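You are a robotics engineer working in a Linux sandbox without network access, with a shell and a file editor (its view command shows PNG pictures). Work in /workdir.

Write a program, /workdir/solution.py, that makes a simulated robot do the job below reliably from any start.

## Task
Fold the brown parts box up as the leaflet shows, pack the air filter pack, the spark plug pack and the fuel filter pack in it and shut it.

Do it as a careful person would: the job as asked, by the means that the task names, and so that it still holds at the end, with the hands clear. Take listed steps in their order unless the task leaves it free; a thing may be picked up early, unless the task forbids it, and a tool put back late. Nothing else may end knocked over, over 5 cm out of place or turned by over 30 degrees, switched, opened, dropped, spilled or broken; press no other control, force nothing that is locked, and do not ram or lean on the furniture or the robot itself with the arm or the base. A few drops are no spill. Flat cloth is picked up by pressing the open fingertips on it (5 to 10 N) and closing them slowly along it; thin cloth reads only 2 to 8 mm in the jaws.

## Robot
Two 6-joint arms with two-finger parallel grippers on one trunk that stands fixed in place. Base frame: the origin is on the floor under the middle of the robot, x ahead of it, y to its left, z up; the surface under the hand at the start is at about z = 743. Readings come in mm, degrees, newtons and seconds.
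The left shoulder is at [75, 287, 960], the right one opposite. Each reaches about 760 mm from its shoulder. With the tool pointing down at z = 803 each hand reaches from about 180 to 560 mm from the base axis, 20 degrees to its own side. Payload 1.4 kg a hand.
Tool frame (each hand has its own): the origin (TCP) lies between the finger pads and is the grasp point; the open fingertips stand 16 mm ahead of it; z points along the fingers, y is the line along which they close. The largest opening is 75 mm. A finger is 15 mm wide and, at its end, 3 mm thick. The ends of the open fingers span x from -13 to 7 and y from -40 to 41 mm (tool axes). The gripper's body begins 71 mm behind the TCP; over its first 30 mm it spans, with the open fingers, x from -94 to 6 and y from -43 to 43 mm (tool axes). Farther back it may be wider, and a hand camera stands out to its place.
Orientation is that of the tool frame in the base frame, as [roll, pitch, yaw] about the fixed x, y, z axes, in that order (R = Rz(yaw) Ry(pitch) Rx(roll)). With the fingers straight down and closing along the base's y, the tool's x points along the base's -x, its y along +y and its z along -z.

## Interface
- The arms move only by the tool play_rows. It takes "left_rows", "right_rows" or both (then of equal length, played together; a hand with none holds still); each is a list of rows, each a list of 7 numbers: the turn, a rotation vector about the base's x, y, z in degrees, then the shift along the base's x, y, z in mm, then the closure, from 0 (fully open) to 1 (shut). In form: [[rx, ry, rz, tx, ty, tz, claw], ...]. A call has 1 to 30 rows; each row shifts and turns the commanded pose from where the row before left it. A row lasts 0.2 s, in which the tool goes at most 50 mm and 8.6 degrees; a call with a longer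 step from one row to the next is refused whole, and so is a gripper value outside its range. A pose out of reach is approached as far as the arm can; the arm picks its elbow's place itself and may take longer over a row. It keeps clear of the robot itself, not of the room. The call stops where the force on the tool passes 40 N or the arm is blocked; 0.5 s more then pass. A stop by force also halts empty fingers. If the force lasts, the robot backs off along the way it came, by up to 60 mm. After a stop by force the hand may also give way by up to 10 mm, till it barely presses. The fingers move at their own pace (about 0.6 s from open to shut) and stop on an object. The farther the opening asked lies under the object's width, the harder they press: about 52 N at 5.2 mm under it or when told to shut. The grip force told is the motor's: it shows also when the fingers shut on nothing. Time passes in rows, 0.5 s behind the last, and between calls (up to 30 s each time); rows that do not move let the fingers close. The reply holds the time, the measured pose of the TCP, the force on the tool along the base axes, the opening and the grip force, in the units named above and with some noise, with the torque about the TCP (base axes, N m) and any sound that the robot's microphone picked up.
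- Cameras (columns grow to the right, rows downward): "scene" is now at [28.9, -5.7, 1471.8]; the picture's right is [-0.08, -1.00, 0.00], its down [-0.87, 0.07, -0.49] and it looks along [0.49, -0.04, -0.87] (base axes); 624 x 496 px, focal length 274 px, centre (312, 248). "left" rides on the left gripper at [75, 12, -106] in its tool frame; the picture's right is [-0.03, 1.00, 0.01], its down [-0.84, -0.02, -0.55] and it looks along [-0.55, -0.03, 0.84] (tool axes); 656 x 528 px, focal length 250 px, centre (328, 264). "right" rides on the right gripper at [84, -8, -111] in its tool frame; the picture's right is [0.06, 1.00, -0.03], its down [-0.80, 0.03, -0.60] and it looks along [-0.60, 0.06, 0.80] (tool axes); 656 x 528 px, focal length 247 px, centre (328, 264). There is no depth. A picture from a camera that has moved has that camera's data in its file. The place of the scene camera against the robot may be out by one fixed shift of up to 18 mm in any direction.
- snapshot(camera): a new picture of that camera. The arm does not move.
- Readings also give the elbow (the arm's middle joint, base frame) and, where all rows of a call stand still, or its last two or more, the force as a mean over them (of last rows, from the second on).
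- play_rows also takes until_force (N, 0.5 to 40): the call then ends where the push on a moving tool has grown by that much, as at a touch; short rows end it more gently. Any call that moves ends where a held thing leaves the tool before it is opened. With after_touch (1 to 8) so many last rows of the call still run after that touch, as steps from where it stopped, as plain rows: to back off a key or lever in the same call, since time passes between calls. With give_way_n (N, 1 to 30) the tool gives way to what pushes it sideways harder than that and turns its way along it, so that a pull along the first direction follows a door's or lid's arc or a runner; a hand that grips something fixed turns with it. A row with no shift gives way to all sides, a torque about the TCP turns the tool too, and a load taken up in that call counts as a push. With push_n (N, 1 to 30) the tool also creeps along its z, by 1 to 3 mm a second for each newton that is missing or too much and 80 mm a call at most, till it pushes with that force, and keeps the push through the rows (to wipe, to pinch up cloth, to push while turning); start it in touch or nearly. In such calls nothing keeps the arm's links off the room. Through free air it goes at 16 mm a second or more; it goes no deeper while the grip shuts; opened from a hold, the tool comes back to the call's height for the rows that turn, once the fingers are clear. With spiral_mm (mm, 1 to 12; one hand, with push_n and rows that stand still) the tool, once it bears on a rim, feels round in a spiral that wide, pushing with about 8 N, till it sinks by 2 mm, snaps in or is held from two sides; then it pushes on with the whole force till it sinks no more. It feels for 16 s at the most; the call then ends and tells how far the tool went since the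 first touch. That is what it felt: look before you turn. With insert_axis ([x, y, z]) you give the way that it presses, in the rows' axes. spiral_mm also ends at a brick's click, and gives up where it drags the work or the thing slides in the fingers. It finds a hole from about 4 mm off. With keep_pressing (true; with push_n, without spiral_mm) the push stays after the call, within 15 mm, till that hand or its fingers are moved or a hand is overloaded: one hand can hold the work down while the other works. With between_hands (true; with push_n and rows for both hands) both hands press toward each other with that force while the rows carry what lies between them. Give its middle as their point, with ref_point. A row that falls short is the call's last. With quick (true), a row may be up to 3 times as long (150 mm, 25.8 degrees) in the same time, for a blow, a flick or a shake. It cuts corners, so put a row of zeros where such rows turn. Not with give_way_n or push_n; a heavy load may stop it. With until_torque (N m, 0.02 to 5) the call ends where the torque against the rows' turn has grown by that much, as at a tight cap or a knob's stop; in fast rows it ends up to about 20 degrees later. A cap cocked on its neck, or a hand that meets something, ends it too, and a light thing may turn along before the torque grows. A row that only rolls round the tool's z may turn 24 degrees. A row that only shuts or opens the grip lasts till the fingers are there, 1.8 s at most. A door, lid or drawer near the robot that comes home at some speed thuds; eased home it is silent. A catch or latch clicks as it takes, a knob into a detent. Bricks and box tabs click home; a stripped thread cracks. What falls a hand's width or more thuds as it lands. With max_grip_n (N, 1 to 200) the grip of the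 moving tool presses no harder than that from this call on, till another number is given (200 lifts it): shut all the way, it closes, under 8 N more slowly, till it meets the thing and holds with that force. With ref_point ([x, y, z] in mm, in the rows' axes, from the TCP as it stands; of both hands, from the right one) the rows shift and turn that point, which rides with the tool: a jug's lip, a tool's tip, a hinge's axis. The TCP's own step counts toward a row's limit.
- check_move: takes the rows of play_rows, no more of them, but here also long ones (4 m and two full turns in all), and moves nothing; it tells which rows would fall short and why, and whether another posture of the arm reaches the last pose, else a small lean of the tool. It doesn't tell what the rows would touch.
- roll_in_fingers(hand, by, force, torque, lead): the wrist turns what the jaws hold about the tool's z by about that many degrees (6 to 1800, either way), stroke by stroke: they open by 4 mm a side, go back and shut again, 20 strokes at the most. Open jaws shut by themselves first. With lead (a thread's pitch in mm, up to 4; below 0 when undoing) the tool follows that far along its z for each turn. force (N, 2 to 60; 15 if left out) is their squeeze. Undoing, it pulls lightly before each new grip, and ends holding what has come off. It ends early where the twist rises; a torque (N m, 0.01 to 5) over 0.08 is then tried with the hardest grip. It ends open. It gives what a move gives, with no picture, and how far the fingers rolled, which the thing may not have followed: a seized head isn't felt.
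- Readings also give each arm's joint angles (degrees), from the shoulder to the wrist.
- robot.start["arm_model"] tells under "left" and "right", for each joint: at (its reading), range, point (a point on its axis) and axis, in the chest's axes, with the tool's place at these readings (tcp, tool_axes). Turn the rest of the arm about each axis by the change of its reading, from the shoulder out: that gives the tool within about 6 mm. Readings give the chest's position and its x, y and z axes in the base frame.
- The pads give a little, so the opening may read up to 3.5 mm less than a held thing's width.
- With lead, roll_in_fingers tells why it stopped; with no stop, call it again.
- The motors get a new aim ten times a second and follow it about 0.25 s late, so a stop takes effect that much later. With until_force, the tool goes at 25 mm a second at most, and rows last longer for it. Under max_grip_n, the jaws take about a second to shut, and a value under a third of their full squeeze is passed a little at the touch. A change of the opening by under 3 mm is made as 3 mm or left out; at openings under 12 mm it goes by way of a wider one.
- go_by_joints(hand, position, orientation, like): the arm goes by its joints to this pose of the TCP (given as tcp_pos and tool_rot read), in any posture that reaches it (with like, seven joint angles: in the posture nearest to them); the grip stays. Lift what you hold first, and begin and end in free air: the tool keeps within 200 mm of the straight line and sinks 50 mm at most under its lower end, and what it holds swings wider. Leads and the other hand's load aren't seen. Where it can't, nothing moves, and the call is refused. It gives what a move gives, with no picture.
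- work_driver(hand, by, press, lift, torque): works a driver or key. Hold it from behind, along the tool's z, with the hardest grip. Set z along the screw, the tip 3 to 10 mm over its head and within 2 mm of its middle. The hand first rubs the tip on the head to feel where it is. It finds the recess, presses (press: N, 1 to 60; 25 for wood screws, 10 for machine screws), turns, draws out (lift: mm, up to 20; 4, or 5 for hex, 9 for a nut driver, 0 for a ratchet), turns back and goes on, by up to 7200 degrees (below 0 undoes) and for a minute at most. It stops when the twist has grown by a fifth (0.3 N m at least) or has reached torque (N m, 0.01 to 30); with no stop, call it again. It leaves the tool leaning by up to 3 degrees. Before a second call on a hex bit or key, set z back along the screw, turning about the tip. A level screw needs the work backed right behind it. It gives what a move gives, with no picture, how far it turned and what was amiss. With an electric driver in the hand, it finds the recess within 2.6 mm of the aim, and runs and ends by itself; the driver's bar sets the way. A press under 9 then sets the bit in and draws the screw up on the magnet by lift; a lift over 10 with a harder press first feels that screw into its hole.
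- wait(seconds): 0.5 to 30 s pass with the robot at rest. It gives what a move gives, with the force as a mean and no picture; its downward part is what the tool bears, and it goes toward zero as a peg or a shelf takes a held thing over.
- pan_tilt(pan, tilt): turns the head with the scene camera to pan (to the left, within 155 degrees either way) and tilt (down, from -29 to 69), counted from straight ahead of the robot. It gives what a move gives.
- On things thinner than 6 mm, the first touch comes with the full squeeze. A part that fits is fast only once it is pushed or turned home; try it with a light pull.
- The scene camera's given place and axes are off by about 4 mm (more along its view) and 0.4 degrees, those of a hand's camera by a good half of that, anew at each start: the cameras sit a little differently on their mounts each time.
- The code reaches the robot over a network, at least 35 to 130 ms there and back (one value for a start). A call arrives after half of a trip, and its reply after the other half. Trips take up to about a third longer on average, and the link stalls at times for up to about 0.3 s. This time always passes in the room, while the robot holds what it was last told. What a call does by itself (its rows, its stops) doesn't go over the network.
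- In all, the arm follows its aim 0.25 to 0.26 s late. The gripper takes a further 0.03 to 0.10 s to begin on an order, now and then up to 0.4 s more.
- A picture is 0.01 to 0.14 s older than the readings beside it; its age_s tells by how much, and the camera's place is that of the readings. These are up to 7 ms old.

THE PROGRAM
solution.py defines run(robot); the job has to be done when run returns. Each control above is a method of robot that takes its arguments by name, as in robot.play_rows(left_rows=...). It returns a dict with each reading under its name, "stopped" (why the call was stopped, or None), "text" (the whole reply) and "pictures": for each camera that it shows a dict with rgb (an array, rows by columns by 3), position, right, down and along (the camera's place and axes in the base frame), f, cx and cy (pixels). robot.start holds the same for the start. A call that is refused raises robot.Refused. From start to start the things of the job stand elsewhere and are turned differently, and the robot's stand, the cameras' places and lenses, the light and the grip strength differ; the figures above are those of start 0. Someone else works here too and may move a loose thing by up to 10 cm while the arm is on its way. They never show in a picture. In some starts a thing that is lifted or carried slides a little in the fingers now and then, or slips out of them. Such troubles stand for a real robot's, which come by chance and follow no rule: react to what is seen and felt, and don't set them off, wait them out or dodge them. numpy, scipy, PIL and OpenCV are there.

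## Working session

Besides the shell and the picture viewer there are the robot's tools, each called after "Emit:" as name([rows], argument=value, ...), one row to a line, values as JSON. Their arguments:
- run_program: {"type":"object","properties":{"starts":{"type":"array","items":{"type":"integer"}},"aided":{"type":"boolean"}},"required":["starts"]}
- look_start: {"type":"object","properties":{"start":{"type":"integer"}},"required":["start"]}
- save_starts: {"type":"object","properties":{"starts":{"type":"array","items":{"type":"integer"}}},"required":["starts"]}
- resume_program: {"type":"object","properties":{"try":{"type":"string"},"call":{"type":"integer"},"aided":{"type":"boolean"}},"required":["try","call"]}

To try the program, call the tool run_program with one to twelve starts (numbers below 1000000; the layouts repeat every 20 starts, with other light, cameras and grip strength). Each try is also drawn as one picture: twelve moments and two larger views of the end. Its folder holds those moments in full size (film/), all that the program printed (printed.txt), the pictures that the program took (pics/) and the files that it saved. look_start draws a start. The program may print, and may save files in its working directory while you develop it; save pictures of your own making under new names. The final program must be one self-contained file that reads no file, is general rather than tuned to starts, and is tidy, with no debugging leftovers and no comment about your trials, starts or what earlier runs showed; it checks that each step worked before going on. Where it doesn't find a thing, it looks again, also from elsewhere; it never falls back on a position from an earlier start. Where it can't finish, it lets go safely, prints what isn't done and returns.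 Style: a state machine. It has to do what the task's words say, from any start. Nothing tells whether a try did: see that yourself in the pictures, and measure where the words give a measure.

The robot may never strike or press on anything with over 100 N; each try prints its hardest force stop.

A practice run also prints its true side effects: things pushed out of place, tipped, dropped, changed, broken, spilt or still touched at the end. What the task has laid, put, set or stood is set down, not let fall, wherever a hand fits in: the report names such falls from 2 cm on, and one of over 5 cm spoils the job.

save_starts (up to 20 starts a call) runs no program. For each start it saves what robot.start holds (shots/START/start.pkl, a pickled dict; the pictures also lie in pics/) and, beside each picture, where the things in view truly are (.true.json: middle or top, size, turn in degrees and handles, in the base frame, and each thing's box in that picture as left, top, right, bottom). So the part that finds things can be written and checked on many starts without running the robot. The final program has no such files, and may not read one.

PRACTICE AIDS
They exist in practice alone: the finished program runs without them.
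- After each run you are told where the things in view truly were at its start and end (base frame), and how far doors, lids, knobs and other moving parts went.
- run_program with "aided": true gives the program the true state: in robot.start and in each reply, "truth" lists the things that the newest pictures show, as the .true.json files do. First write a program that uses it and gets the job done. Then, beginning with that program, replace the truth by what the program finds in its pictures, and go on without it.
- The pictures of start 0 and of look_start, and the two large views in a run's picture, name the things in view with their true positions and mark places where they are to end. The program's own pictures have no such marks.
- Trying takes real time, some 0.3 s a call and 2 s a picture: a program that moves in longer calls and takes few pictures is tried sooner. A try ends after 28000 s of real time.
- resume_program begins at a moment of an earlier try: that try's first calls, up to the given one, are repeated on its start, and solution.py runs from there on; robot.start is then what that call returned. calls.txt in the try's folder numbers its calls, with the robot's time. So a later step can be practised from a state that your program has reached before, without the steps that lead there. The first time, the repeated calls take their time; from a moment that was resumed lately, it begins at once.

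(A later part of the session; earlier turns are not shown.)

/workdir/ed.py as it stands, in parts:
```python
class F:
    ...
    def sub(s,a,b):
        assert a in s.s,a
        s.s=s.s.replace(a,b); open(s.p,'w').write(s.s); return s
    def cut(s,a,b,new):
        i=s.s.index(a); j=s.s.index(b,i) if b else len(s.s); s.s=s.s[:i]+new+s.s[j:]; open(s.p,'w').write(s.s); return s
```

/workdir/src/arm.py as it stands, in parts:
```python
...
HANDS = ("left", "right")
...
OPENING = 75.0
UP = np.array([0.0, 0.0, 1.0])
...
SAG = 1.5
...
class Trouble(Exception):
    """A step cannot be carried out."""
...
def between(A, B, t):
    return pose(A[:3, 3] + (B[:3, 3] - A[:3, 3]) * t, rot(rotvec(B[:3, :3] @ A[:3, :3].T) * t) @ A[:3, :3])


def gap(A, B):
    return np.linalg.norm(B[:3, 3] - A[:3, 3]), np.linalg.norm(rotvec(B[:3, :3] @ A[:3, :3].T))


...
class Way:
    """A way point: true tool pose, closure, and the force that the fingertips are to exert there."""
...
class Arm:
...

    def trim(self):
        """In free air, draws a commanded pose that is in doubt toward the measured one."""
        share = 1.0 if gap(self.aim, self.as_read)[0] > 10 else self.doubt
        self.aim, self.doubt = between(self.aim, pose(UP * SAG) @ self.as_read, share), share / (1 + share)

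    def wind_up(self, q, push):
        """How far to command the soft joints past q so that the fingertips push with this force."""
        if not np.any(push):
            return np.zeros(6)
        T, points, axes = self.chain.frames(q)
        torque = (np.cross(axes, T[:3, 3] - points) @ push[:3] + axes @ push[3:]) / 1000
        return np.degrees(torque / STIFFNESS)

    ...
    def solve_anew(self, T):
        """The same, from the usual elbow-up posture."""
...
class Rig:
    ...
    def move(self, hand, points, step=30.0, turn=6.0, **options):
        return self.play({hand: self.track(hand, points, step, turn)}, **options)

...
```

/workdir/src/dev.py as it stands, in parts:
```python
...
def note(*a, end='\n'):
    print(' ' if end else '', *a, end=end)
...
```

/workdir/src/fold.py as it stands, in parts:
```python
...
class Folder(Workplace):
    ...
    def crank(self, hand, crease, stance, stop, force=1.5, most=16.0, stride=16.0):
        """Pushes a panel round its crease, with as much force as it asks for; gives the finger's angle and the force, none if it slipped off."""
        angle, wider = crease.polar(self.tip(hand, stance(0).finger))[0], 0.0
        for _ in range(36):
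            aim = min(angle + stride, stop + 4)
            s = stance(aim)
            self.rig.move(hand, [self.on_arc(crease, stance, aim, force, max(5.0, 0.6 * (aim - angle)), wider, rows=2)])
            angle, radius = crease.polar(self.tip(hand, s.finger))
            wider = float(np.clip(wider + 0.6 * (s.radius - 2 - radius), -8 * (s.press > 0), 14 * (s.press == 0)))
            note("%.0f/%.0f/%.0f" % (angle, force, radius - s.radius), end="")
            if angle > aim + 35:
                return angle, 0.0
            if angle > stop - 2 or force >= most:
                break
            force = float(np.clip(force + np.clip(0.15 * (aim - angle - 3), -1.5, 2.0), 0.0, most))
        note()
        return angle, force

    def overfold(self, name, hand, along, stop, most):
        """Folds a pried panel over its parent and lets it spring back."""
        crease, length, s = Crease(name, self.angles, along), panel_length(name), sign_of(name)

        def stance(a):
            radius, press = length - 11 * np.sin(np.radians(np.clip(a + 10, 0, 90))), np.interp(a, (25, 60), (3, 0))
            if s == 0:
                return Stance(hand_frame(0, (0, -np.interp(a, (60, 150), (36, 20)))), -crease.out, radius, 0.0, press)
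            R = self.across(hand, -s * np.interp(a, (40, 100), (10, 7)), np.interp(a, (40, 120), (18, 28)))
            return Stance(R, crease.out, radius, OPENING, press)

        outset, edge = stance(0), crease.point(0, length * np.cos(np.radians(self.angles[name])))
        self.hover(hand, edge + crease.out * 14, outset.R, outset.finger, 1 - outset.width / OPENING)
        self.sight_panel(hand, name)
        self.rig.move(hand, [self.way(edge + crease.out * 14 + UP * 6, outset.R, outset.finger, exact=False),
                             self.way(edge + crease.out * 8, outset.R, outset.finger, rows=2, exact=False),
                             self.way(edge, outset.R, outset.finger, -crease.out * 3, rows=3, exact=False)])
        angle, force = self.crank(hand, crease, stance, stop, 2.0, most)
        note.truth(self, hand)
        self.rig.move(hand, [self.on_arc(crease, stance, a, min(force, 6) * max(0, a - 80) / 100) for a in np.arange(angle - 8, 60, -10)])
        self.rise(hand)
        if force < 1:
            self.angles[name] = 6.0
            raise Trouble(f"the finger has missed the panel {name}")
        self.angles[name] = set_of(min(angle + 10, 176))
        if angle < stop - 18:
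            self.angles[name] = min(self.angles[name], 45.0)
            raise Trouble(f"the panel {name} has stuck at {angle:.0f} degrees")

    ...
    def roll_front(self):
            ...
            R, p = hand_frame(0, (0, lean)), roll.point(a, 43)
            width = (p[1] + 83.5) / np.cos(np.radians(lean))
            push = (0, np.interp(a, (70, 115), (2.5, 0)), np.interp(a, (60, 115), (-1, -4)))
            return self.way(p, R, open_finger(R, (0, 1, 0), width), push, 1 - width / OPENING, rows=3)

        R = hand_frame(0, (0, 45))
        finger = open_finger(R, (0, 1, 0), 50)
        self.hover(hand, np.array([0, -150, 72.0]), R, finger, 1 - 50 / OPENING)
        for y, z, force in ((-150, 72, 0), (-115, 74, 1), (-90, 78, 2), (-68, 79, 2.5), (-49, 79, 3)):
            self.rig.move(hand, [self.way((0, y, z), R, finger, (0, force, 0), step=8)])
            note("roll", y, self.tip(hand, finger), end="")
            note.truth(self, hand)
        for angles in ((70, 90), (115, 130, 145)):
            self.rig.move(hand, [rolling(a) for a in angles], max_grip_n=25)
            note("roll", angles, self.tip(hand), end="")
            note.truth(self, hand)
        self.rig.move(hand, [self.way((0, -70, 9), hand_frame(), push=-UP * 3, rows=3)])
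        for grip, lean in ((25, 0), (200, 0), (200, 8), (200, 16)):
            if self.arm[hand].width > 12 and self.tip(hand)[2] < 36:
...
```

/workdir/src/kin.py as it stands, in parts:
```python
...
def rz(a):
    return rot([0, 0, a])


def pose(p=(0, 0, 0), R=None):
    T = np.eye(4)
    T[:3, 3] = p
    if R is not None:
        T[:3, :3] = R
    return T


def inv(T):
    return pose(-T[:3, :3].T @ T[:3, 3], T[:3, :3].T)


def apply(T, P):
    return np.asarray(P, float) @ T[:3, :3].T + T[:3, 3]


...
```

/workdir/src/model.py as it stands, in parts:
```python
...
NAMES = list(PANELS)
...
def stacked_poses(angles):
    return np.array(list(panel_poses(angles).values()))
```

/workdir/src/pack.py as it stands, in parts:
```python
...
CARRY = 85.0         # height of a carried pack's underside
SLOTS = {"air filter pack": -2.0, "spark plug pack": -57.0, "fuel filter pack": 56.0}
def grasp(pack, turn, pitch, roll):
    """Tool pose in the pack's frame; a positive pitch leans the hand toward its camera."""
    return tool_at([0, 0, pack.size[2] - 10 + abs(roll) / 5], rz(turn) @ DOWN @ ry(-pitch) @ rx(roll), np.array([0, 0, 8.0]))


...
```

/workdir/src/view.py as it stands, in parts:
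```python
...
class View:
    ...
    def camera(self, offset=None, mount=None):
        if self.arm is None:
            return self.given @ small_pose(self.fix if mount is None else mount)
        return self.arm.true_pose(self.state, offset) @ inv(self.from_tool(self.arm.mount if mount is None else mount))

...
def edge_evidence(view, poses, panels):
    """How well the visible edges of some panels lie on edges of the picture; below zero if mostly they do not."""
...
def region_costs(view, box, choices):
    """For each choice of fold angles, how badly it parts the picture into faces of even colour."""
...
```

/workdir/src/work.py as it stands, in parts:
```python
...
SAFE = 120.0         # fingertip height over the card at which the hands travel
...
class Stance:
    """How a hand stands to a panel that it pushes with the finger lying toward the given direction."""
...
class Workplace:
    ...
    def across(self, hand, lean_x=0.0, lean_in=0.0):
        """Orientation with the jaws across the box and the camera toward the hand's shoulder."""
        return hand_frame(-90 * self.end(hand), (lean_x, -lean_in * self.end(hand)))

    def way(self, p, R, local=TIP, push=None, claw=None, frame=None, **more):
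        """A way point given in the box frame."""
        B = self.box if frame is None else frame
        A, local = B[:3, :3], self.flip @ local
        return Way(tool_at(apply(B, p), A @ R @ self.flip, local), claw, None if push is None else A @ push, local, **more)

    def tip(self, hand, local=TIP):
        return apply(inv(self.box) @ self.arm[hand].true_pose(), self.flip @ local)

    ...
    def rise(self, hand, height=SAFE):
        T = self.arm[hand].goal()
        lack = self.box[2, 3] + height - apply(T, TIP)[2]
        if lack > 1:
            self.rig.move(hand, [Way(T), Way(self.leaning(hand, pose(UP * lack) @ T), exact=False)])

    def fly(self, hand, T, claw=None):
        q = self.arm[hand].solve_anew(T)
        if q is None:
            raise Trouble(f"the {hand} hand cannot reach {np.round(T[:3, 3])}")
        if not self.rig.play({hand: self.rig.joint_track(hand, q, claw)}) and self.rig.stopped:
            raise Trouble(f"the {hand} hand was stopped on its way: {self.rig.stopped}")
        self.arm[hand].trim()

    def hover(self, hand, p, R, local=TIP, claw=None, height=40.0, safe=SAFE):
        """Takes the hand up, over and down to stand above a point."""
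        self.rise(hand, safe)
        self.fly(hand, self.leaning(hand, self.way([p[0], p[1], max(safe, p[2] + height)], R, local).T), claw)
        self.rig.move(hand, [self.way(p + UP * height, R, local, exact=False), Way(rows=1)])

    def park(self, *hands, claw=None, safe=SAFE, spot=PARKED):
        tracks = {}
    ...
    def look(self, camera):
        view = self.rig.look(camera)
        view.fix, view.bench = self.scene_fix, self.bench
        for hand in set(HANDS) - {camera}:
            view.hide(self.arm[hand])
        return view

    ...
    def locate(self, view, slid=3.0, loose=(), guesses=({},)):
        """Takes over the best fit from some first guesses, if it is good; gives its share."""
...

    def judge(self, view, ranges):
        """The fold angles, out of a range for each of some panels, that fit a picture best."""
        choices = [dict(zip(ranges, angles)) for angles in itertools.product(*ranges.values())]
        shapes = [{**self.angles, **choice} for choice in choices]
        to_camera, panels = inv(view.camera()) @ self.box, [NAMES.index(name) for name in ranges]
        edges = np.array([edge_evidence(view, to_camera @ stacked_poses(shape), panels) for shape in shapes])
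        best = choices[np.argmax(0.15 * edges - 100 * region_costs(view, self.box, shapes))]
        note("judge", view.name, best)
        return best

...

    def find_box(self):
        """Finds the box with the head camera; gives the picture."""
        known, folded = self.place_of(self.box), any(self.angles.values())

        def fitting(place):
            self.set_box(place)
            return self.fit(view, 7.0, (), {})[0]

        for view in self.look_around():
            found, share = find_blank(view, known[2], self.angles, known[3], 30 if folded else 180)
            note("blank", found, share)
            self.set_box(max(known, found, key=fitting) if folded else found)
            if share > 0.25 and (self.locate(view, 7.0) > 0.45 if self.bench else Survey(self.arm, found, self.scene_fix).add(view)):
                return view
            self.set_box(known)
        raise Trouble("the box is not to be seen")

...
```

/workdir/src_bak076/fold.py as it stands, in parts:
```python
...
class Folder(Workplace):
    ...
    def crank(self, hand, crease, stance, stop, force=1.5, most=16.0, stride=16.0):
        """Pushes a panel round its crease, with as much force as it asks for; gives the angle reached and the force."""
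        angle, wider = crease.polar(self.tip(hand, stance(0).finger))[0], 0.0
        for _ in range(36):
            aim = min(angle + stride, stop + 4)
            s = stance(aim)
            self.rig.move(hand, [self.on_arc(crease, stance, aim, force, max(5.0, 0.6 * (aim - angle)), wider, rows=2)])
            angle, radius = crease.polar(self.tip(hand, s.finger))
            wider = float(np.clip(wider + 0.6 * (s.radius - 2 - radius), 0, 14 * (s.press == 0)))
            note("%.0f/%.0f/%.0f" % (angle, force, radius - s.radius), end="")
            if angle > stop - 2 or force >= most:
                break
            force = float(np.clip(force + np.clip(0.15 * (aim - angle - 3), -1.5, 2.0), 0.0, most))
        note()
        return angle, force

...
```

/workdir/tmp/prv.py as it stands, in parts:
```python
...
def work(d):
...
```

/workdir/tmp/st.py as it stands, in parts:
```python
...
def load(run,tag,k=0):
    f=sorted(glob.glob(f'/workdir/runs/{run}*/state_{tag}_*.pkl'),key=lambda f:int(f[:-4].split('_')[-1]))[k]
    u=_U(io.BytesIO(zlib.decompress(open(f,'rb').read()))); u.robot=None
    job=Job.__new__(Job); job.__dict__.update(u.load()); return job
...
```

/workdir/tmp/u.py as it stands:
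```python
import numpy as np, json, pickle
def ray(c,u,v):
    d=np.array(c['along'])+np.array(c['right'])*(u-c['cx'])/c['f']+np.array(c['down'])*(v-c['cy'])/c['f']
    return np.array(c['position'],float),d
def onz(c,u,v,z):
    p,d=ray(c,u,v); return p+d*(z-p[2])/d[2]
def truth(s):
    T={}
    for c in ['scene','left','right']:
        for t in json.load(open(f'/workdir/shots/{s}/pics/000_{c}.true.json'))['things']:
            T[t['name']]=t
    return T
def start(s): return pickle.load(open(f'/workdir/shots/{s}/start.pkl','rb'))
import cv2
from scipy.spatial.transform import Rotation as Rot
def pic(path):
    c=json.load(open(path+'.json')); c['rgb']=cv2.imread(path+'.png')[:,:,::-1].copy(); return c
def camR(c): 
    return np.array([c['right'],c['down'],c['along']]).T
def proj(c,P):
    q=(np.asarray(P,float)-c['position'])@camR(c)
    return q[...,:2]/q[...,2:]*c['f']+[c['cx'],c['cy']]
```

```bash
cd /workdir && cat src/pack.py src/main.py src/dev.py src/model.py
```

```text
# ---- Packing ----

PACK_GRIP = 12.0
CARRY = 85.0         # height of a carried pack's underside
SLOTS = {"air filter pack": -2.0, "spark plug pack": -57.0, "fuel filter pack": 56.0}


def grasp(pack, turn, pitch, roll):
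    """Tool pose in the pack's frame; a positive pitch leans the hand toward its camera."""
    return tool_at([0, 0, pack.size[2] - 10 + abs(roll) / 5], rz(turn) @ DOWN @ ry(-pitch) @ rx(roll), np.array([0, 0, 8.0]))


def raised(T, height):
    return pose(UP * height) @ T


class Packer(Folder):
    """The moves with the packs."""

    def __init__(self, robot):
        super().__init__(robot)
        self.packs = {}
        self.load = None                 # the hand that holds a pack, and the pose in which it took it
        self.decoys = []                 # places where something only had a pack's colour

    def seek(self, names):
        """Finds packs with the head camera; it looks on until each shows clearly."""
        best = {}
        for view in self.look_around():
            for name in names:
                found = [pack for pack in find_packs(view, name, self.box[2, 3])
                         if sum(n == name and gap(T, pack.T)[0] < 30 for n, T in self.decoys) < 2]
                if found and (name not in best or found[0].misfit < best[name].misfit):
                    best[name] = found[0]
                    note("seek", name, found[0].T[:2, 3], found[0].size, round(found[0].misfit, 1), len(found))
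            if len(best) == len(names) and all(pack.misfit < 3.2 for pack in best.values()):
                break
        self.packs.update(best)
        self.park(*HANDS)
        if len(best) < len(names):
            raise Trouble(f"the {min(set(names) - set(best))} is not to be seen")

    def plan_grasp(self, pack, goals, boxed, hands=HANDS):
        """The easiest hand, grasp and goal with which a pack can be taken to one of the goals."""
        body = np.array([[x, y, -80] for x in (-100, 110) for y in (-50, 50)])

        def cost(choice):
            hand, how = choice
            crowded = np.clip(10 - self.bench.room(apply(pack.T @ grasp(pack, *how), body)), 0, 40).sum()
            return abs(how[1]) + 3 * abs(how[2]) + 0.4 * crowded + (self.arm[hand].side * pack.T[1, 3] < 0) * 15

        def fits(hand, T):
            return all(self.arm[hand].solve_anew(pose(d) @ T) is not None for d in ((-5, 0, 0), (5, 0, CARRY)))

        choices = [(hand, (turn, pitch, roll)) for hand in hands for turn in (0, 180)
                   for pitch in range(-10 if boxed else -40, 31, 10) for roll in (0, -8, 8, -16, 16)]
        for hand, how in sorted(choices, key=cost):
            if gap(pack.T, pose(self.arm[hand].chain.point[0]))[0] < 740 and fits(hand, pack.T @ grasp(pack, *how)):
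                for goal in (T @ pose(R=rz(turn)) for T in goals for turn in (0, 180)):
                    if fits(hand, goal @ grasp(pack, *how[:2], 0)):
                        return hand, how, goal
        return None

    def sight(self, hand, name, near):
        """The pack as this hand's camera sees it, turned like the given pose; None if it doesn't."""
        for pack in find_packs(self.look(hand), name, self.box[2, 3]):
            if gap(pack.T, near)[0] < 140:
                pack.T = pack.T @ pose(R=rz(180 * (gap(pack.T, near)[1] > 90)))
                note("sight", name, pack.T[:2, 3], np.array(gap(pack.T, near)), pack.size, round(pack.misfit, 1))
                return pack
        return None

    def reach(self, hand, T, height):
        """Comes down on a pose from above, making up for how far the hand trails; gives the height that is lacking."""
        arm, lag = self.arm[hand], np.zeros(3)
        for _ in range(2):
            self.rig.move(hand, [Way(pose(lag) @ raised(T, height), step=15, rows=2, exact=False)])
            lag = np.clip(lag + 0.8 * (raised(T, height) - arm.true_pose())[:3, 3], -6, 6)
        self.rig.move(hand, [Way(pose(lag) @ T, step=7, exact=False)])
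        return arm.true_pose()[2, 3] - T[2, 3]

    def pick(self, name, goals, boxed):
        """Takes a pack up; gives the hand, and the pose in which it is to set the pack down."""
        pack, hands = self.packs[name], HANDS
        for _ in range(4):
            plan = self.plan_grasp(pack, goals, boxed, hands)
            if plan is None:
                raise Trouble(f"the {name} lies out of reach")
            hand, how, goal = plan
            hands, expected, over = (hand,), pack.T, raised(pack.T @ grasp(pack, *how), CARRY)
            self.fly(hand, over, 0.0)
            self.rig.rest()
            pack = self.sight(hand, name, expected)
            if pack is None:
                self.decoys.append((name, expected))
                raise Trouble(f"the {name} is not where it was seen")
            if gap(pack.T, expected)[0] < 12 and gap(pack.T, expected)[1] < 10:
                break
        note("pick", hand, how)
        arm, T = self.arm[hand], pack.T @ grasp(pack, *how)
        self.rig.grip(hand, max(0.0, 1 - (pack.size[1] + 24) / OPENING))
        if self.reach(hand, T, 26) > 7:
            raise Trouble(f"a finger has landed on the {name}")
        self.rig.move(hand, [Way(claw=1.0), Way(rows=9)], max_grip_n=PACK_GRIP)
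        note("width", arm.width, pack.size[1])
        if abs(arm.width - pack.size[1] + 1) > 6:
            self.release(hand)
            raise Trouble(f"the {name} is not between the fingers")
        self.load = hand, T
        return hand, goal @ grasp(pack, *how[:2], 0)

    def release(self, hand):
        arm = self.arm[hand]
        self.load, self.rig.carrying = None, False
        self.rig.move(hand, [Way(claw=max(0.0, 1 - (arm.width + 9) / OPENING)), Way(rows=4)])
        self.rig.move(hand, [Way(raised(arm.goal(), 25), step=7, exact=False), Way(raised(arm.goal(), CARRY), exact=False)], max_grip_n=200)

    def move_pack(self, name, goals, boxed=False):
        """Carries a pack to the first of the goals that can be reached; gives the pack as the hand then sees it."""
        hand, T = self.pick(name, goals, boxed)
        arm, width = self.arm[hand], self.arm[hand].width

        def check_hold():
            if arm.width < width - 6:
                self.load = None
                raise Trouble(f"the {name} has slipped out of the fingers")

        self.rig.carrying = True
        self.rig.move(hand, [Way(raised(arm.goal(), CARRY), step=15, exact=False)])
        check_hold()
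        q = arm.solve_anew(raised(T, CARRY))
        if abs(q[0] - arm.q[0]) > 100:
            self.fly(hand, self.leaning(hand, pose([310, 310 * arm.side, T[2, 3] + CARRY], arm.chain.fk((q + arm.q) / 2)[:3, :3])))
        self.fly(hand, raised(T, CARRY))
        check_hold()
        lack = self.reach(hand, T, 58 if boxed else 20)
        note("lack", round(lack, 1), arm.width)
        check_hold()
        if lack > 19:
            raise Trouble(f"the {name} has come down on something")
        self.release(hand)
        self.rig.rest()
        return self.sight(hand, name, T @ pose(R=DOWN))

    def put_back(self):
        """Returns a pack that is still in the fingers to where it was taken."""
        (hand, T), self.load = self.load, None
        if self.arm[hand].width > 12:
            self.rise(hand, CARRY + 15)
            self.fly(hand, raised(T, CARRY))
            self.reach(hand, T, 20)
        self.release(hand)

    def free_spots(self, name, busy):
        """Poses on the bare bench where a pack is out of the way and easy to take, the handiest first."""
        pack = self.packs[name]
        taken = busy | self.bench.cover([p.corners() for n, p in self.packs.items() if n != name], 24)
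        outline = np.array([[x, y, 0] for x in (-0.5, -0.25, 0, 0.25, 0.5) for y in (-0.5, 0, 0.5)]) * pack.size
        spots = []
        for x, y, side, yaw in itertools.product(range(200, 661, 15), range(120, 601, 15), (-1, 1), (0, -45, 45, 90)):
            T = flat_pose([x, y * side, self.box[2, 3], yaw])
            P = apply(T, outline)
            depth, room = self.bench.depth(P).min(), self.bench.room(P).min()
            if depth > 10 and room > 15 and np.hypot(x - 60, y - 300) < 600 and not taken[self.bench.cell(P)].any():
                tight = max(0, 25 - depth) + max(0, 40 - room) / 2
                spots.append((10 * tight + np.hypot(x - 390, y - 380) + 0.3 * gap(T, pack.T)[0] + abs(yaw) / 3, side, T))
        spots.sort(key=lambda spot: spot[0])
        return [T for side in np.sign(pack.T[1, 3]) * np.array([1, -1]) for T in [T for _, s, T in spots if s == side][:8]]

    def work_zone(self, *frames):
        """The cells that the card passes on its way through the frames, and those that the hands need round the last."""
        hands = apply(frames[-1], [[x, y, 0] for x in (-190, 190) for y in (-255, 385)])
        return self.bench.cover([shape for B in frames for shape in blank_shapes(B)], 14) | self.bench.cover([hands])

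    def is_boxed(self, name, pack):
        """Whether a pack lies low in the tray, clear of the wings, the flap and the other packs' places."""
        corners = apply(inv(self.box), pack.corners())
        return bool((np.abs(corners - [0, 3, 0]) < (86, 70, 40)).all()) and abs(corners[:, 0].mean() - SLOTS[name]) < 12

    def box_pack(self, name):
        """Lays a pack lengthwise in its third of the tray, by way of a better place if it lies awkwardly."""
        slot = pose(apply(self.box, [SLOTS[name], 0, 1]), self.box[:3, :3] @ rz(90) @ self.flip)
        if self.plan_grasp(self.packs[name], [slot], True) is None:
            self.move_pack(name, self.free_spots(name, self.work_zone(self.box)))
            self.seek([name])
        pack = self.move_pack(name, [slot], True)
        if pack is None or not self.is_boxed(name, pack):
            raise Trouble(f"the {name} is not seen to lie in its place in the box")


# ---- The job, as a state machine ----

STATES = {"survey": "finding the box and the packs", "clear": "making room", "place": "laying the box ready",
          "sides": "folding the sides up", "ears": "folding the ears in", "front": "rolling the front wall over",
          "lock": "locking its tabs", "pack": "packing", "wings": "folding the wings and the flap",
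          "back": "folding the back wall up", "shut": "shutting the lid", "press": "pressing the lid home"}
MOST_FAILURES = 5
MOST_VISITS = 14


class Job(Packer):
    """Each state does what is left of one step, checks it and names the next state."""

    def __init__(self, robot):
        super().__init__(robot)
        self.goal = None
        self.packed = []
        self.visits = Counter()

    def unfolded(self, *names):
        return [name for name in names if self.angles[name] < (50 if name[:4] in ("side", "flap") else 70)]

    def astray(self):
        return gap(self.box @ pose([0, 40, 0]), self.goal @ pose([0, 40, 0]))

    def survey(self):
        self.bench = None
        self.calibrate(self.find_box(), self.before_robot(*WORK_POSES[0]), FAR_STANDS)
        self.seek(PACKS)
        self.bench = Bench(next(self.look_around()), self.box, self.packs.values())
        self.goal = self.choose_work_pose()
        note("goal", self.goal[:2, 3], np.degrees(self.goal[1, 0]))
        return "clear"

    def clear(self):
        zone = self.work_zone(*[self.on_the_way(self.goal, t) for t in np.linspace(0.1, 1, 10)])
        for name, pack in self.packs.items():
            if name not in self.packed and (zone & self.bench.cover([pack.corners(-5)])).any():
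                self.move_pack(name, self.free_spots(name, zone | self.bench.cover(blank_shapes(self.box), 14)))
                self.seek(self.loose_packs())
                return "clear"
        return "place"

    def place(self):
        view = self.find_box()
        shift, turn = self.astray()
        note("off", round(shift), round(turn))
        if shift > 6 + self.visits["place"] or turn > 2.2 + self.visits["place"] / 4:
            self.slide(self.goal)
            return "place"
        if not any(self.angles.values()):
            self.calibrate(view, self.box, NEAR_STANDS)
        return "sides"

    def sides(self):
        for name in self.unfolded("side+", "side-"):
            if self.angles[name] < PRIED:
                self.pry(name, self.fore, -35 - 15 * sign_of(name))
        for name in self.unfolded("side+", "side-"):
            self.fold_side(name)
        return "sides" if self.unfolded("side+", "side-") else "ears"

    def ears(self):
        for hand, ear, stop in ((self.aft, "bear", 162.0), (self.fore, "fear", 154.0)):
            names, holder = self.unfolded(ear + "-", ear + "+"), self.other(hand)
            if names:
                if hand == self.fore and self.angles["inner"] < PRIED:
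                    self.pry("inner", hand, -25, 39.0)
                self.park(hand)
                self.hold(holder, (0, 70 * self.end(holder)), self.across(holder, 5, 32), 22.0)
                for name in names:
                    self.fold_ear(name, hand, stop)
                self.park(hand)
                self.let_go(holder)
                return "ears"
        return "front" if self.unfolded("front") else "lock"

    def hold_floor(self):
        self.park(self.fore)
        self.hold(self.aft, (0, 40), self.across(self.aft, 5, 38), 24.0)

    def front(self):
        if self.angles["front"] + self.angles["rim"] + self.angles["inner"] < PRIED:
            self.pry("inner", self.fore, -25, 34.0)
        self.hold_floor()
        self.rig.clicks = 0
        if self.angles["rim"] < 25:
            self.raise_front()
            self.crease_rim()
        self.roll_front()
        self.latch_front()
        self.withdraw(self.aft)
        return "lock"

    def lock(self):
        rim, R = np.array([0, -76.5, 55.0]), self.across(self.fore)
        self.hover(self.fore, rim, R, claw=1.0)
        self.sight_box(self.fore, 7.0)
        self.confirm(self.fore, "front")
        if self.press_down(self.fore, rim, R, 28.0) < 30:
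            raise Trouble("the finger has not met the top of the front wall")
        if self.rig.clicks < 2 and self.visits["lock"] < 3:
            self.hold_floor()
            self.clamp()
            self.latch_front()
            self.withdraw(self.aft)
            return "lock"
        self.rise(self.fore)
        self.confirm(self.fore, "front")
        return "pack"

    def loose_packs(self):
        return [name for name in PACKS if name not in self.packed]

    def pack(self):
        for name in self.loose_packs():
            self.seek([name])
            if not self.is_boxed(name, self.packs[name]):
                self.box_pack(name)
            self.packed.append(name)
        return "wings"

    def wings(self):
        self.park(*HANDS)
        names = self.unfolded("wing+", "wing-", "flap")
        for name in names:
            if self.angles[name] < PRIED:
                self.pry(name, self.aft, 235 * abs(sign_of(name)), 32.0)
        for name in names:
            self.fold_lid_panel(name)
        return "wings" if names else "back"

    def back(self):
        self.clamp()
        if self.angles["back"] < 10:
            self.lift_lid()
        self.raise_back()
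        self.unclamp()
        self.confirm(self.fore, "back")
        return "shut"

    def shut(self):
        self.swing_lid()
        self.judge_lid()
        return "press" if self.angles["back"] + self.angles["lid"] > 155 else "back"

    def press(self):
        top = np.array([0, -58.0, 54.0])
        if self.inspect() < 162:
            raise Trouble("the flap is not tucked in")
        self.hover(self.fore, top, hand_frame(), claw=1.0, height=60)
        self.sight_box(self.fore)
        self.press_down(self.fore, top, hand_frame(), 3.0 + 2 * self.visits["press"])
        if self.inspect() < 175:
            raise Trouble("the lid does not stay down")
        return "done"

    def judge_lid(self):
        """Reads from the head camera how the back wall and the lid stand."""
        self.park(*HANDS, safe=230)
        view = next(self.look_around())
        self.angles.update(self.judge(view, {"back": (*range(0, 80, 8), 88), "lid": range(0, 91, 10)}))
        if self.locate(view, 10.0) < 0.35:
            raise Trouble("the box is not where it was")

    def inspect(self):
        """Measures from behind the box how far round the nearly shut lid has come; level is 180 degrees."""
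        self.park(self.fore)
        self.hover(self.aft, np.array([0, 70, 165.0]), self.across(self.aft, 0, 30), claw=0.0, height=0)
        self.rig.rest()
        self.sight_box(self.aft, 10.0, ["lid"], [{"back": 87.0, "lid": lid} for lid in (68.0, 80.0, 91.0)])
        self.park(self.aft)
        return self.angles["back"] + self.angles["lid"]

    # Trouble

    def stand_clear(self):
        """Sets down what is carried, lets go and takes both hands clear, as far as that goes."""
        holder_last = sorted(HANDS, key=lambda hand: -self.arm[hand].push[2])
        for step in ([self.put_back] if self.load else []) + [partial(self.withdraw, hand) for hand in holder_last]:
            try:
                step()
            except (Trouble, self.rig.robot.Refused) as trouble:
                print(f"While letting go: {trouble}")
        self.rig.carrying = False

    def take_stock(self, state):
        """Looks at how things stand after a failure; gives the state from which to go on."""
        if state == "survey":
            return state
        if state in ("back", "shut", "press"):
            self.judge_lid()
            return "press" if self.angles["back"] + self.angles["lid"] > 155 else "back"
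        if state in ("front", "lock"):
            self.angles["front"] = 45.0
        view = self.find_box()
        if state in ("front", "lock"):
            self.angles.update(self.judge(view, {"front": range(0, 91, 15), "rim": (0, 50, 90)[self.angles["rim"] > 25:], "inner": (10, 50, 90)}))
            state = "front" if self.unfolded("front") else "lock"
        shift, turn = self.astray()
        if state in ("clear", "place") or (shift > 35 or turn > 7 or abs(self.box[0, 3] - 394) > 18) and not self.packed:
            self.seek(PACKS)
            self.visits["place"] = 0
            return "clear"
        return state


def run(robot):
    job, state, failures, failed = Job(robot), "survey", Counter(), False
    while state != "done":
        if failures[state] >= MOST_FAILURES or job.visits[state] >= MOST_VISITS:
            job.stand_clear()
            print("Not done:", ", ".join(list(STATES.values())[list(STATES).index(state):]) + ".")
            return
        try:
            if failed:
                state, failed = job.take_stock(state), False
            job.visits[state] += 1
            state = getattr(job, state)()
        except (Trouble, robot.Refused) as trouble:
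            print(f"Trouble in {STATES[state]}: {trouble}")
            failures[state] += 1
            failed = True
            job.stand_clear()
    print("The box is folded, packed and shut.")

import pickle, base64, zlib, io, traceback, sys, copy
np.set_printoptions(suppress=True, linewidth=200, precision=1)
SHORT = {'left side': 'side-', 'right side': 'side+', 'left front ear': 'fear-', 'right front ear': 'fear+', 'left back ear': 'bear-', 'right back ear': 'bear+', 'front wall': 'front', 'wall top': 'rim', 'inner wall': 'inner', 'back wall': 'back', 'lid': 'lid', 'lid flap': 'flap', 'left lid wing': 'wing-', 'right lid wing': 'wing+'}
class Proxy:
    def __init__(s, robot, n=0):
        s._r = robot; s.n = n; s.start = robot.start; s.Refused = robot.Refused; s.truth = {}; s.t = 0
        s._note(robot.start)
    def _note(s, r):
        for t in r.get('truth', []) or []:
            s.truth[t['name'].replace('brown parts box ', '')] = t
        s.t = r.get('t', s.t)
        known = ('t:', 'stops so far', 'chest', 'head', 'taken') + tuple(h + k for h in ('left_', 'right_') for k in ('tcp_pos', 'tool_rot', 'contact_force', 'wrist_torque', 'grip_', 'joint a', 'elbow', 'mean force')) + ('left joints allow', 'right joints allow')
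        for line in r.get('text', '').splitlines():
            if not line.startswith(known): print('   #', s.n, line[:200])
    def __getattr__(s, k):
        f = getattr(s._r, k)
        def g(**kw):
            r = f(**kw); s.n += 1; s._note(r); return r
        return g
class _P(pickle.Pickler):
    def persistent_id(s, o):
        if isinstance(o, Proxy): return 'robot'
        if isinstance(o, type) and o.__name__ in globals() and globals()[o.__name__] is o and o.__module__ == Proxy.__module__: return 'c:' + o.__name__
class _U(pickle.Unpickler):
    def persistent_load(s, i): return s.robot if i == 'robot' else globals()[i[2:]]
def save_state(job, tag):
    f = io.BytesIO(); _P(f).dump(job.__dict__)
    open('state_%s_%d.pkl' % (tag, job.rig.robot.n), 'wb').write(zlib.compress(f.getvalue()))
    open('views.pkl', 'wb').write(pickle.dumps(VIEWS))
def load_state(robot):
    u = _U(io.BytesIO(zlib.decompress(base64.b64decode(RESUME[1])))); u.robot = Proxy(robot, RESUME[0])
    job = Job(u.robot) if 'arm_model' in robot.start else Job.__new__(Job); job.__dict__.update(u.load())
    return job
LAST = {}; VIEWS = []; STOP = None
def true_angles(job):
    swap = {'+': '-', '-': '+'} if job.flip[1, 1] < 0 else {}
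    return {SHORT[k][:-1] + swap.get(SHORT[k][-1], SHORT[k][-1]): t['now'] for k, t in job.rig.robot.truth.items() if k in SHORT}
def note(*a, end='\n'):
    print(' ' if end else '', *a, end=end)
def _truth(job, *cams, tag=''):
    r = job.rig.robot
    if not r.truth: return
    for c in cams or ('scene',): job.look(c); VIEWS[-1]['tag'] = tag
    b = r.truth.get('brown parts box', {})
    print('T', tag, 'n%d' % r.n, *['%.0f' % v for v in (*b['centre'], b['yaw'], b['tilt'])] if b else '', 'd', (job.box[:3, 3] - b['centre']).round() if b else '',
          ' '.join('%s=%.0f' % (k, v) for k, v in true_angles(job).items() if abs(v - LAST.get(k, 0)) > 1.9 and LAST.update({k: v}) is None))
    for k in PACKS:
        t = r.truth.get(k)
        if t and np.abs(np.array(t['centre']) - LAST.get(k, 0)).max() > 2: LAST[k] = t['centre']; print('T  ', k[:5], t['centre'], t['yaw'], t['tilt'], t['size'])
note.truth = _truth
_look = Workplace.look
def _logged_look(job, camera):
    v = _look(job, camera); r = job.rig.robot
    VIEWS.append(dict(n=r.n, cam=camera, C=v.camera(), f=v.f, centre=v.centre, gripper=cv2.imencode('.png', v.gripper)[1], box=job.box.copy(), angles=dict(job.angles), true=true_angles(job), tag='',
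                      truth=copy.deepcopy({k: r.truth[k] for k in ('brown parts box', *PACKS) if k in r.truth}), hands={h: (a.true_pose(), a.width, a.q_read.copy()) for h, a in job.arm.items()}))
    return v
Workplace.look = _logged_look
def _after(name):
    f = getattr(Job, name)
    def g(job, *a, **k):
        out = f(job, *a, **k)
        hand = next((x for x in a if isinstance(x, str) and x in HANDS), None)
        _truth(job, 'scene', tag=name + (':' + a[0] if a and isinstance(a[0], str) else ''))
        return out
    setattr(Job, name, g)
for _n in ('fold_side', 'fold_ear', 'crease_rim', 'latch_front', 'press_down', 'fold_lid_panel', 'raise_back', 'swing_lid', 'inspect'): _after(_n)
def run(robot):
    job, state = (load_state(robot), RESUME[2]) if RESUME else (Job(Proxy(robot)), 'survey')
    failures, failed = Counter(), False
    if not hasattr(job, 'visits'): job.visits = Counter()
    try:
        while state not in (None, 'done', STOP) and failures[state] < MAXF and job.visits[state] < 8:
            try:
                if failed: state, failed = job.take_stock(state), False
                print('== ', state, 'call', job.rig.robot.n, 't', job.rig.robot.t); job.visits[state] += 1
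                state = getattr(job, state)()
                _truth(job, tag='end'); save_state(job, state)
            except (Trouble, robot.Refused) as e:
                print('!! Trouble', state, job.rig.robot.n, e, *[f.name for f in traceback.extract_tb(e.__traceback__)][2:]); failures[state] += 1; failed = True
                job.stand_clear(); _truth(job, tag='clear'); save_state(job, 'trouble')
    except Exception: traceback.print_exc(file=sys.stdout); save_state(job, 'error')
    print('FINAL', state, ' '.join('%s=%.0f' % kv for kv in true_angles(job).items()))
    print(' ' * 3000)


# ---- The box as a chain of flat panels (mm; x across, y toward the lid, z up, origin mid-floor) ----

THICK = 2.8


def _mirror(points, sx, sy):
    return [(x * sx, y * sy) for x, y in points]


def _both_sides(half):
    return half + _mirror(half, -1, 1)[::-1]


def _panels():
    """name: (parent, point on the crease, outward direction, outline in the flat blank)."""
    table = {"floor": (None, (0, 0), (0, 0), _both_sides([(96.5, -81.5), (96.5, 81.5)]))}
    table["front"] = ("floor", (0, -81.5), (0, -1), _both_sides([(97.8, -81.5), (97.8, -134.5)]))
    table["rim"] = ("front", (0, -134.5), (0, -1), _both_sides([(93, -134.5), (93, -141.5)]))
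    table["inner"] = ("rim", (0, -141.5), (0, -1), _both_sides([(93, -141.5), (91, -193.5)]))
    table["back"] = ("floor", (0, 81.5), (0, 1), _both_sides([(97.8, 81.5), (97.8, 135)]))
    table["lid"] = ("back", (0, 135), (0, 1), _both_sides([(92, 135), (92, 288.5)]))
    table["flap"] = ("lid", (0, 288.5), (0, 1), _both_sides([(88, 288.5), (77, 333.5)]))
    ear = [(99.5, 78.5), (99.5, 138), (137, 138), (147.5, 119), (147.5, 78.5)]
    wing = [(91.5, 282), (137.5, 264), (137.5, 190), (128, 170), (115, 152), (105, 143), (91.5, 139)]
    for s, tag in ((1, "+"), (-1, "-")):
        side = [(96.5, -78.5), (149.5, -78.5), (149.5, 78.5), (96.5, 78.5)]
        table["side" + tag] = ("floor", (96.5 * s, 0), (s, 0), _mirror(side, s, 1))
        table["fear" + tag] = ("side" + tag, (0, -78.5), (0, -1), _mirror(ear, s, -1))
        table["bear" + tag] = ("side" + tag, (0, 78.5), (0, 1), _mirror(ear, s, 1))
        table["wing" + tag] = ("lid", (91.5 * s, 0), (s, 0), _mirror(wing, s, 1))
    return table


PANELS = _panels()
NAMES = list(PANELS)


def panel_poses(angles):
    """Each panel's map from flat-blank to box coordinates, for these fold angles."""
    out = {}
    for name, (parent, point, away, _) in PANELS.items():
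        if parent is None:
            out[name] = np.eye(4)
        else:
            axis = np.array([away[1], -away[0], 0.0])
            out[name] = out[parent] @ turn_about(np.array([*point, 0.0]), axis, angles.get(name, 0.0))
    return out


def stacked_poses(angles):
    return np.array(list(panel_poses(angles).values()))
```

```bash
cd /workdir && cp -r src src_bak081 && cat tmp/conf.py ed.py q.sh f.sh tmp/st.py && grep -n "def edge_evidence" -A32 src/view.py
```

```text
from lib import *
import multiprocessing as mp
def one(run):
    out=[]; prev=None; done=set()
    for v in views(run):
        a=v.r['angles']; t=v.r['true']
        if v.arm is None: continue
        for name in ('bear-','bear+','fear-','fear+','front','back'):
            if name not in done and a[name]>(50 if name=='back' else 75) and (name!='front' or v.r['hands'][v.name][0][2,3]-v.r['box'][2,3]>90):
                done.add(name)
                for kind,w in (('pos',v),('neg',neg.get(name))):
                    if w is None: continue
                    b=align(w,w.r['box'],w.r['angles'])[0]; T=inv(w.camera())@b; rg=np.arange(-45*('ear' in name),121,5)
                    e=np.array([edge_evidence(w,T@stacked_poses({**w.r['angles'],name:x}),[NAMES.index(name)]) for x in rg])
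                    near=abs(rg-a[name])<=13; far=rg<a[name]-35
                    out.append((kind,name,run[-2:],e[near].max(),e[far].max(),rg[e.argmax()],w.r['true'][name]))
        if prev is None: neg={}; prev=1
        for name in ('bear-','bear+','fear-','fear+','front','back'):
            if t.get(name,0)<(20 if name!='front' else 50) and abs(a[name]-t.get(name,0))<20 and w_ok(v): neg[name]=v
    return out
def w_ok(v): return v.r['hands'][v.name][0][2,3]-v.r['box'][2,3]>70
if __name__=='__main__':
    runs=[r.split('/')[-1] for r in sorted(glob.glob('/workdir/runs/07[69]_*'))]
    R=sum(mp.Pool(2).map(one,runs),[])
    for name in ('bear-','bear+','fear-','fear+','front','back'):
        for kind in ('pos','neg'):
            print(name,kind,' '.join('%.0f/%.0f'%r[3:5] for r in R if r[:2]==(kind,name)))
class F:
    def __init__(s,p): s.p='/workdir/'+p; s.s=open(s.p).read()
    def sub(s,a,b):
        assert a in s.s,a
        s.s=s.s.replace(a,b); open(s.p,'w').write(s.s); return s
    def cut(s,a,b,new):
        i=s.s.index(a); j=s.s.index(b,i) if b else len(s.s); s.s=s.s[:i]+new+s.s[j:]; open(s.p,'w').write(s.s); return s
#!/bin/bash
# q.sh RUN [grep pattern]: compact log
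for d in $(ls -d runs/${1}*); do echo "## $d"; sed -z -E 's/ *# [0-9]+ stops so far[^\n]*\n//g' $d/printed.txt | sed 's/ *$//' | grep -v '^$' | grep -v -E '^  survey|\^|^    |^  File|Traceback' | grep -E "${2:-.}" | sed -E 's/\[ +/[/g; s/  +/ /g; s/\. / /g; s/\.\]/]/g; s/ filter pack| plug pack//g; s/the commanded pose is now the measured one//' | cut -c1-${W:-170}; done
W=${W:-260} ./q.sh $1 "${2:-.}" | sed -E 's/ ?T ([a-z_:+-]+ )?n[0-9]+ ([-0-9]+ [-0-9]+) [0-9]+ ([-0-9]+) [0-9]+ d \[[^]]*\]/ T \1\2 \3/' | grep -v -E "^T (air|spark|fuel)"
# load a saved job state offline: from st import *; job=load('055_start6','clear')
import sys,glob,zlib,io,pickle; sys.path.insert(0,'/workdir/tmp')
from u import *
__name0=__name__
for _n in ('kin','model','arm','view','find','work','fold','pack','main','dev'): exec(compile(open(f'/workdir/src/{_n}.py').read(),_n,'exec'))
def load(run,tag,k=0):
    f=sorted(glob.glob(f'/workdir/runs/{run}*/state_{tag}_*.pkl'),key=lambda f:int(f[:-4].split('_')[-1]))[k]
    u=_U(io.BytesIO(zlib.decompress(open(f,'rb').read()))); u.robot=None
    job=Job.__new__(Job); job.__dict__.update(u.load()); return job
def benchmap(v,be):
    cells=np.stack(np.mgrid[:300,:500],-1)*3+be.ORIGIN
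    m=sample(v.rgb[...,::-1].astype(np.float32),v.project(np.dstack([cells,np.full((300,500),be.z)])),0.0); m=np.clip(m*200/np.percentile(m,95),0,255).astype(np.uint8)
    m[np.abs(be.rooms)<2.5]=(255,0,255); m[np.abs(be.depths)<2]=(255,255,0); return m[::-1,::-1]
228:def edge_evidence(view, poses, panels):
229-    """How well the visible edges of some panels lie on edges of the picture; below zero if mostly they do not."""
230-    if view.slope is None:
231-        gv, gu = np.gradient(cv2.GaussianBlur(view.log.mean(2), (0, 0), 1.2 if view.arm else 0.7))
232-        view.slope = np.dstack([gu, gv, view.gripper]).astype(np.float32)
233-    mine = np.isin(EDGE_OWNER, panels)
234-    owner, Q = EDGE_OWNER[mine], place(poses, EDGE_OWNER[mine], EDGE[mine])
235-    uv = view.pixels(Q)
236-    along = view.pixels(place(poses, owner, EDGE[mine] + np.cross(EDGE_NORMAL[mine], [0, 0, 1]))) - uv
237-    stretch = np.maximum(np.linalg.norm(along, axis=1), 1e-9)
238-    n = along[:, ::-1] * [1, -1] / stretch[:, None]
239-    scale = view.f / np.maximum(Q[:, 2], 40)
240-    g = sample(view.slope, uv[:, None] + (n * (0.5 + 2.2 * scale)[:, None])[:, None] * np.linspace(-1, 1, 7)[None, :, None])
241-    size = np.hypot(g[..., 0], g[..., 1]) + 1e-9
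242-    fit = (np.abs((g[..., :2] * n[:, None]).sum(2) / size) ** 12 * np.clip(size / 0.025 - 0.3, 0, 1)).max(1)
243-    seen = in_sight(poses, Q) & (g[..., 2].sum(1) == 0)
244-    return float(((fit - 0.55) * np.minimum(stretch / scale, 1))[seen].sum())
245-
246-
247-def first_hits(poses, rays, panels):
248-    """For each ray of a camera, the depth at which it meets one of the panels, and that panel's number."""
249-    depth, label = np.full(len(rays), np.inf), np.full(len(rays), -1)
250-    for k in panels:
251-        eye, way = inv(poses[k])[:3, 3], rays @ poses[k][:3, :3]
252-        for face in (-THICK / 2, THICK / 2):
253-            t = (face - eye[2]) / (way[:, 2] + 1e-12)
254-            hit = (t > 0) & (t < depth) & in_polygon(PANELS[NAMES[k]][3], (eye + way * t[:, None])[:, :2])
255-            depth[hit], label[hit] = t[hit], k
256-    return depth, label
257-
258-
259-def region_costs(view, box, choices):
260-    """For each choice of fold angles, how badly it parts the picture into faces of even colour."""
```

```bash
cd /workdir && grep -n "class Pack" -A14 src/find.py && python3 - <<'E'
from ed import F
f=F('src/fold.py')
f.sub("-8 * (s.press > 0), 14 * (s.press == 0)))","0, 14 * (s.press == 0)))")
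f.sub("""            R = self.across(hand, -s * np.interp(a, (40, 100), (10, 7)), np.interp(a, (40, 120), (18, 28)))
            return Stance(R, crease.out, radius, OPENING, press)
""","""            scoop = 22 if name == "wing-" else 10
            R = self.across(hand, -s * np.interp(a, (0, 30, 55, 100), (10, scoop, scoop, 7)), np.interp(a, (40, 120), (18, 28)))
            return Stance(R, crease.out, radius - ("wing" in name) * np.interp(a, (110, 150), (0, 5)), OPENING, press)
""")
f.sub("for a in np.arange(angle - 8, 60, -10)])","for a in np.arange(angle - 8, 85 if \"wing\" in name else 60, -10)])")
f.sub("""        for y, z, force in ((-150, 72, 0), (-115, 74, 1), (-90, 78, 2), (-68, 79, 2.5), (-49, 79, 3)):
            self.rig.move(hand, [self.way((0, y, z), R, finger, (0, force, 0), step=8)])
""","""        lag = 0.0
        for y, z, force in ((-150, 73, 0), (-115, 75, 1), (-90, 79, 2), (-68, 80, 2.5), (-49, 80, 3)):
            self.rig.move(hand, [self.way((0, y, z + lag), R, finger, (0, force, 0), step=8)])
            lag = np.clip(lag + 0.8 * (z - self.tip(hand, finger)[2]), -8, 4)
""")
f=F('src/arm.py')
f.cut("    def trim(self):","    def wind_up",'''    def trim(self, slack=np.inf):
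        """In free air, draws a commanded pose that is in doubt toward the measured one; True if it was off by more than the slack."""
        off = gap(self.aim, self.as_read)[0] > slack
        share = 1.0 if off else self.doubt
        self.aim, self.doubt = between(self.aim, pose(UP * SAG) @ self.as_read, share), share / (1 + share)
        return off

''')
f=F('src/work.py')
f.sub("""        self.rig.move(hand, [self.way(p + UP * height, R, local, exact=False), Way(rows=1)])

    def park""","""        down = [self.way(p + UP * height, R, local, exact=False), Way(rows=1)]
        if self.rig.move(hand, down) and self.arm[hand].trim(8.0):
            note("trimmed", hand)
            self.rig.move(hand, down)

    def park""")
f.sub("""                self.arm[hand].trim()

    def hold""","""                self.arm[hand].trim(10.0)

    def hold""")
f.cut("    def judge(self, view, ranges):","    def find_box",'''    def evidence(self, view, changes):
        """How well the edges of some panels show in a picture if they stand at these angles."""
        poses = inv(view.camera()) @ self.box @ stacked_poses({**self.angles, **changes})
        return edge_evidence(view, poses, [NAMES.index(name) for name in changes])

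    def judge(self, view, ranges):
        """The fold angles, out of a range for each of some panels, that fit a picture best."""
        choices = [dict(zip(ranges, angles)) for angles in itertools.product(*ranges.values())]
        edges = np.array([self.evidence(view, choice) for choice in choices])
        best = choices[np.argmax(0.15 * edges - 100 * region_costs(view, self.box, [{**self.angles, **choice} for choice in choices]))]
        note("judge", view.name, best)
        return best

    def confirm(self, hand, name):
        """Looks, if need be a second time from elsewhere, whether a panel has stayed where it was folded to."""
        angles = np.arange(-45.0 * ("ear" in name), 121, 5)
        off = angles - self.angles[name]
        for again in (False, True):
            if again:
                self.rise(hand, SAFE + 60)
            view = self.look(hand)
            self.locate(view)
            edges = np.array([self.evidence(view, {name: angle}) for angle in angles])
            note("confirm", name, round(edges[abs(off) <= 13].max(), 1), round(edges[off < -35].max(), 1))
            if edges[abs(off) <= 13].max() > edges[off < -35].max() / 2 - 1.5:
                return
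        self.angles[name] = angles[edges.argmax()]
        raise Trouble(f"the panel {name} stands at {self.angles[name]:.0f} degrees")

''')
E
```

```text
10:class Pack:
11-    """A cuboid lying on a level surface."""
12-
13-    def __init__(self, x, z, misfit=0.0):
14-        self.T, self.size, self.misfit = flat_pose([x[0], x[1], z, x[2]]), np.array(x[3:6]), misfit
15-
16-    def corners(self, margin=0.0):
17-        return apply(self.T, CUBE * (self.size + [2 * margin, 2 * margin, 0]))
18-
19-
20-def coloured_patches(view, name):
21-    """The pixels of each patch with the pack's colour (orange, blue or green), by a loose and by a strict measure."""
22-    log = cv2.GaussianBlur(view.log, (0, 0), 0.7)
23-    a, b = log[..., 0] - log[..., 1], log[..., 1] - log[..., 2]
24-    excess = {"air": (a + 0.3 * b - 0.6) * (a > 0.38), "spark": (-a - b - 0.17) * (b < -0.05), "fuel": (-a - 0.13) * (b > 0.17)}[name.split()[0]]
```

```bash
cd /workdir && ls runs/079_start58/*.pkl && cd tmp && cat > ho.py <<'E'
from st import *
import time, copy
job=load('079_start58','trouble',-1)
print(job.box[:3,3], job.packed, {n:p.T[:2,3] for n,p in job.packs.items()})
name='fuel filter pack'
for bx in (373,396,410):
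    job.box[0,3]=bx
    slot = pose(apply(job.box, [SLOTS[name], 0, 1]), job.box[:3, :3] @ rz(90) @ job.flip)
    pack=job.packs[name]
    def fits(hand, T): return all(job.arm[hand].solve_anew(pose(d) @ T) is not None for d in ((-5, 0, 0), (5, 0, CARRY)))
    for hand in HANDS:
        print(bx,hand,[(t,p) for t in (0,180) for p in range(-40,51,10) if fits(hand,slot@grasp(pack,t,p,0))])
        for sx in (-57,0):
            s2 = pose(apply(job.box, [sx, 0, 1]), job.box[:3, :3] @ rz(90) @ job.flip)
            print('   ',sx,[(t,p) for t in (0,180) for p in range(-40,51,10) if fits(hand,s2@grasp(pack,t,p,0))])
E
python3 ho.py
```

```text
runs/079_start58/state_clear_23.pkl
runs/079_start58/state_clear_45.pkl
runs/079_start58/state_clear_67.pkl
runs/079_start58/state_clear_89.pkl
runs/079_start58/state_ears_302.pkl
runs/079_start58/state_ears_357.pkl
runs/079_start58/state_ears_452.pkl
runs/079_start58/state_front_453.pkl
runs/079_start58/state_lock_524.pkl
runs/079_start58/state_pack_534.pkl
runs/079_start58/state_place_109.pkl
runs/079_start58/state_place_129.pkl
runs/079_start58/state_place_147.pkl
runs/079_start58/state_place_90.pkl
runs/079_start58/state_sides_181.pkl
runs/079_start58/state_trouble_195.pkl
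runs/079_start58/state_trouble_601.pkl
runs/079_start58/state_trouble_627.pkl
runs/079_start58/state_trouble_653.pkl
runs/079_start58/views.pkl
[384.3  75.  748. ] ['air filter pack', 'spark plug pack'] {'air filter pack': array([ 395.1, -374.6]), 'spark plug pack': array([399.9, 373.1]), 'fuel filter pack': array([ 295.5, -360.4])}
373 left [(0, -10), (0, 0), (0, 10), (0, 20), (0, 30), (0, 40), (0, 50), (180, -40), (180, -30), (180, -20), (180, -10)]
    -57 [(0, -30), (0, -20), (0, -10), (0, 0), (0, 10), (0, 20), (0, 30), (0, 40), (0, 50), (180, -40), (180, -30)]
    0 [(0, -20), (0, -10), (0, 0), (0, 10), (0, 20), (0, 30), (0, 40), (0, 50), (180, -40), (180, -30), (180, -20)]
373 right [(180, 20), (180, 30), (180, 40), (180, 50)]
    -57 [(180, 0), (180, 10), (180, 20), (180, 30), (180, 40), (180, 50)]
    0 [(180, 10), (180, 20), (180, 30), (180, 40), (180, 50)]
396 left [(0, -10), (0, 0), (0, 10), (0, 20), (0, 30), (0, 40), (0, 50), (180, -40), (180, -30), (180, -20), (180, -10), (180, 0)]
    -57 [(0, -20), (0, -10), (0, 0), (0, 10), (0, 20), (0, 30), (0, 40), (0, 50), (180, -40), (180, -30), (180, -20)]
    0 [(0, -20), (0, -10), (0, 0), (0, 10), (0, 20), (0, 30), (0, 40), (0, 50), (180, -40), (180, -30), (180, -20), (180, -10)]
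396 right [(180, 20), (180, 30), (180, 40), (180, 50)]
    -57 [(180, 0), (180, 10), (180, 20), (180, 30), (180, 40), (180, 50)]
    0 [(180, 10), (180, 20), (180, 30), (180, 40), (180, 50)]
410 left [(0, 0), (0, 10), (0, 20), (0, 30), (0, 40), (0, 50), (180, -40), (180, -30), (180, -20), (180, -10), (180, 0)]
    -57 [(0, -20), (0, -10), (0, 0), (0, 10), (0, 20), (0, 30), (0, 40), (0, 50), (180, -40), (180, -30), (180, -20)]
    0 [(0, -10), (0, 0), (0, 10), (0, 20), (0, 30), (0, 40), (0, 50), (180, -40), (180, -30), (180, -20), (180, -10)]
410 right [(180, 30), (180, 40), (180, 50)]
    -57 [(180, 0), (180, 10), (180, 20), (180, 30), (180, 40), (180, 50)]
    0 [(180, 10), (180, 20), (180, 30), (180, 40), (180, 50)]
```

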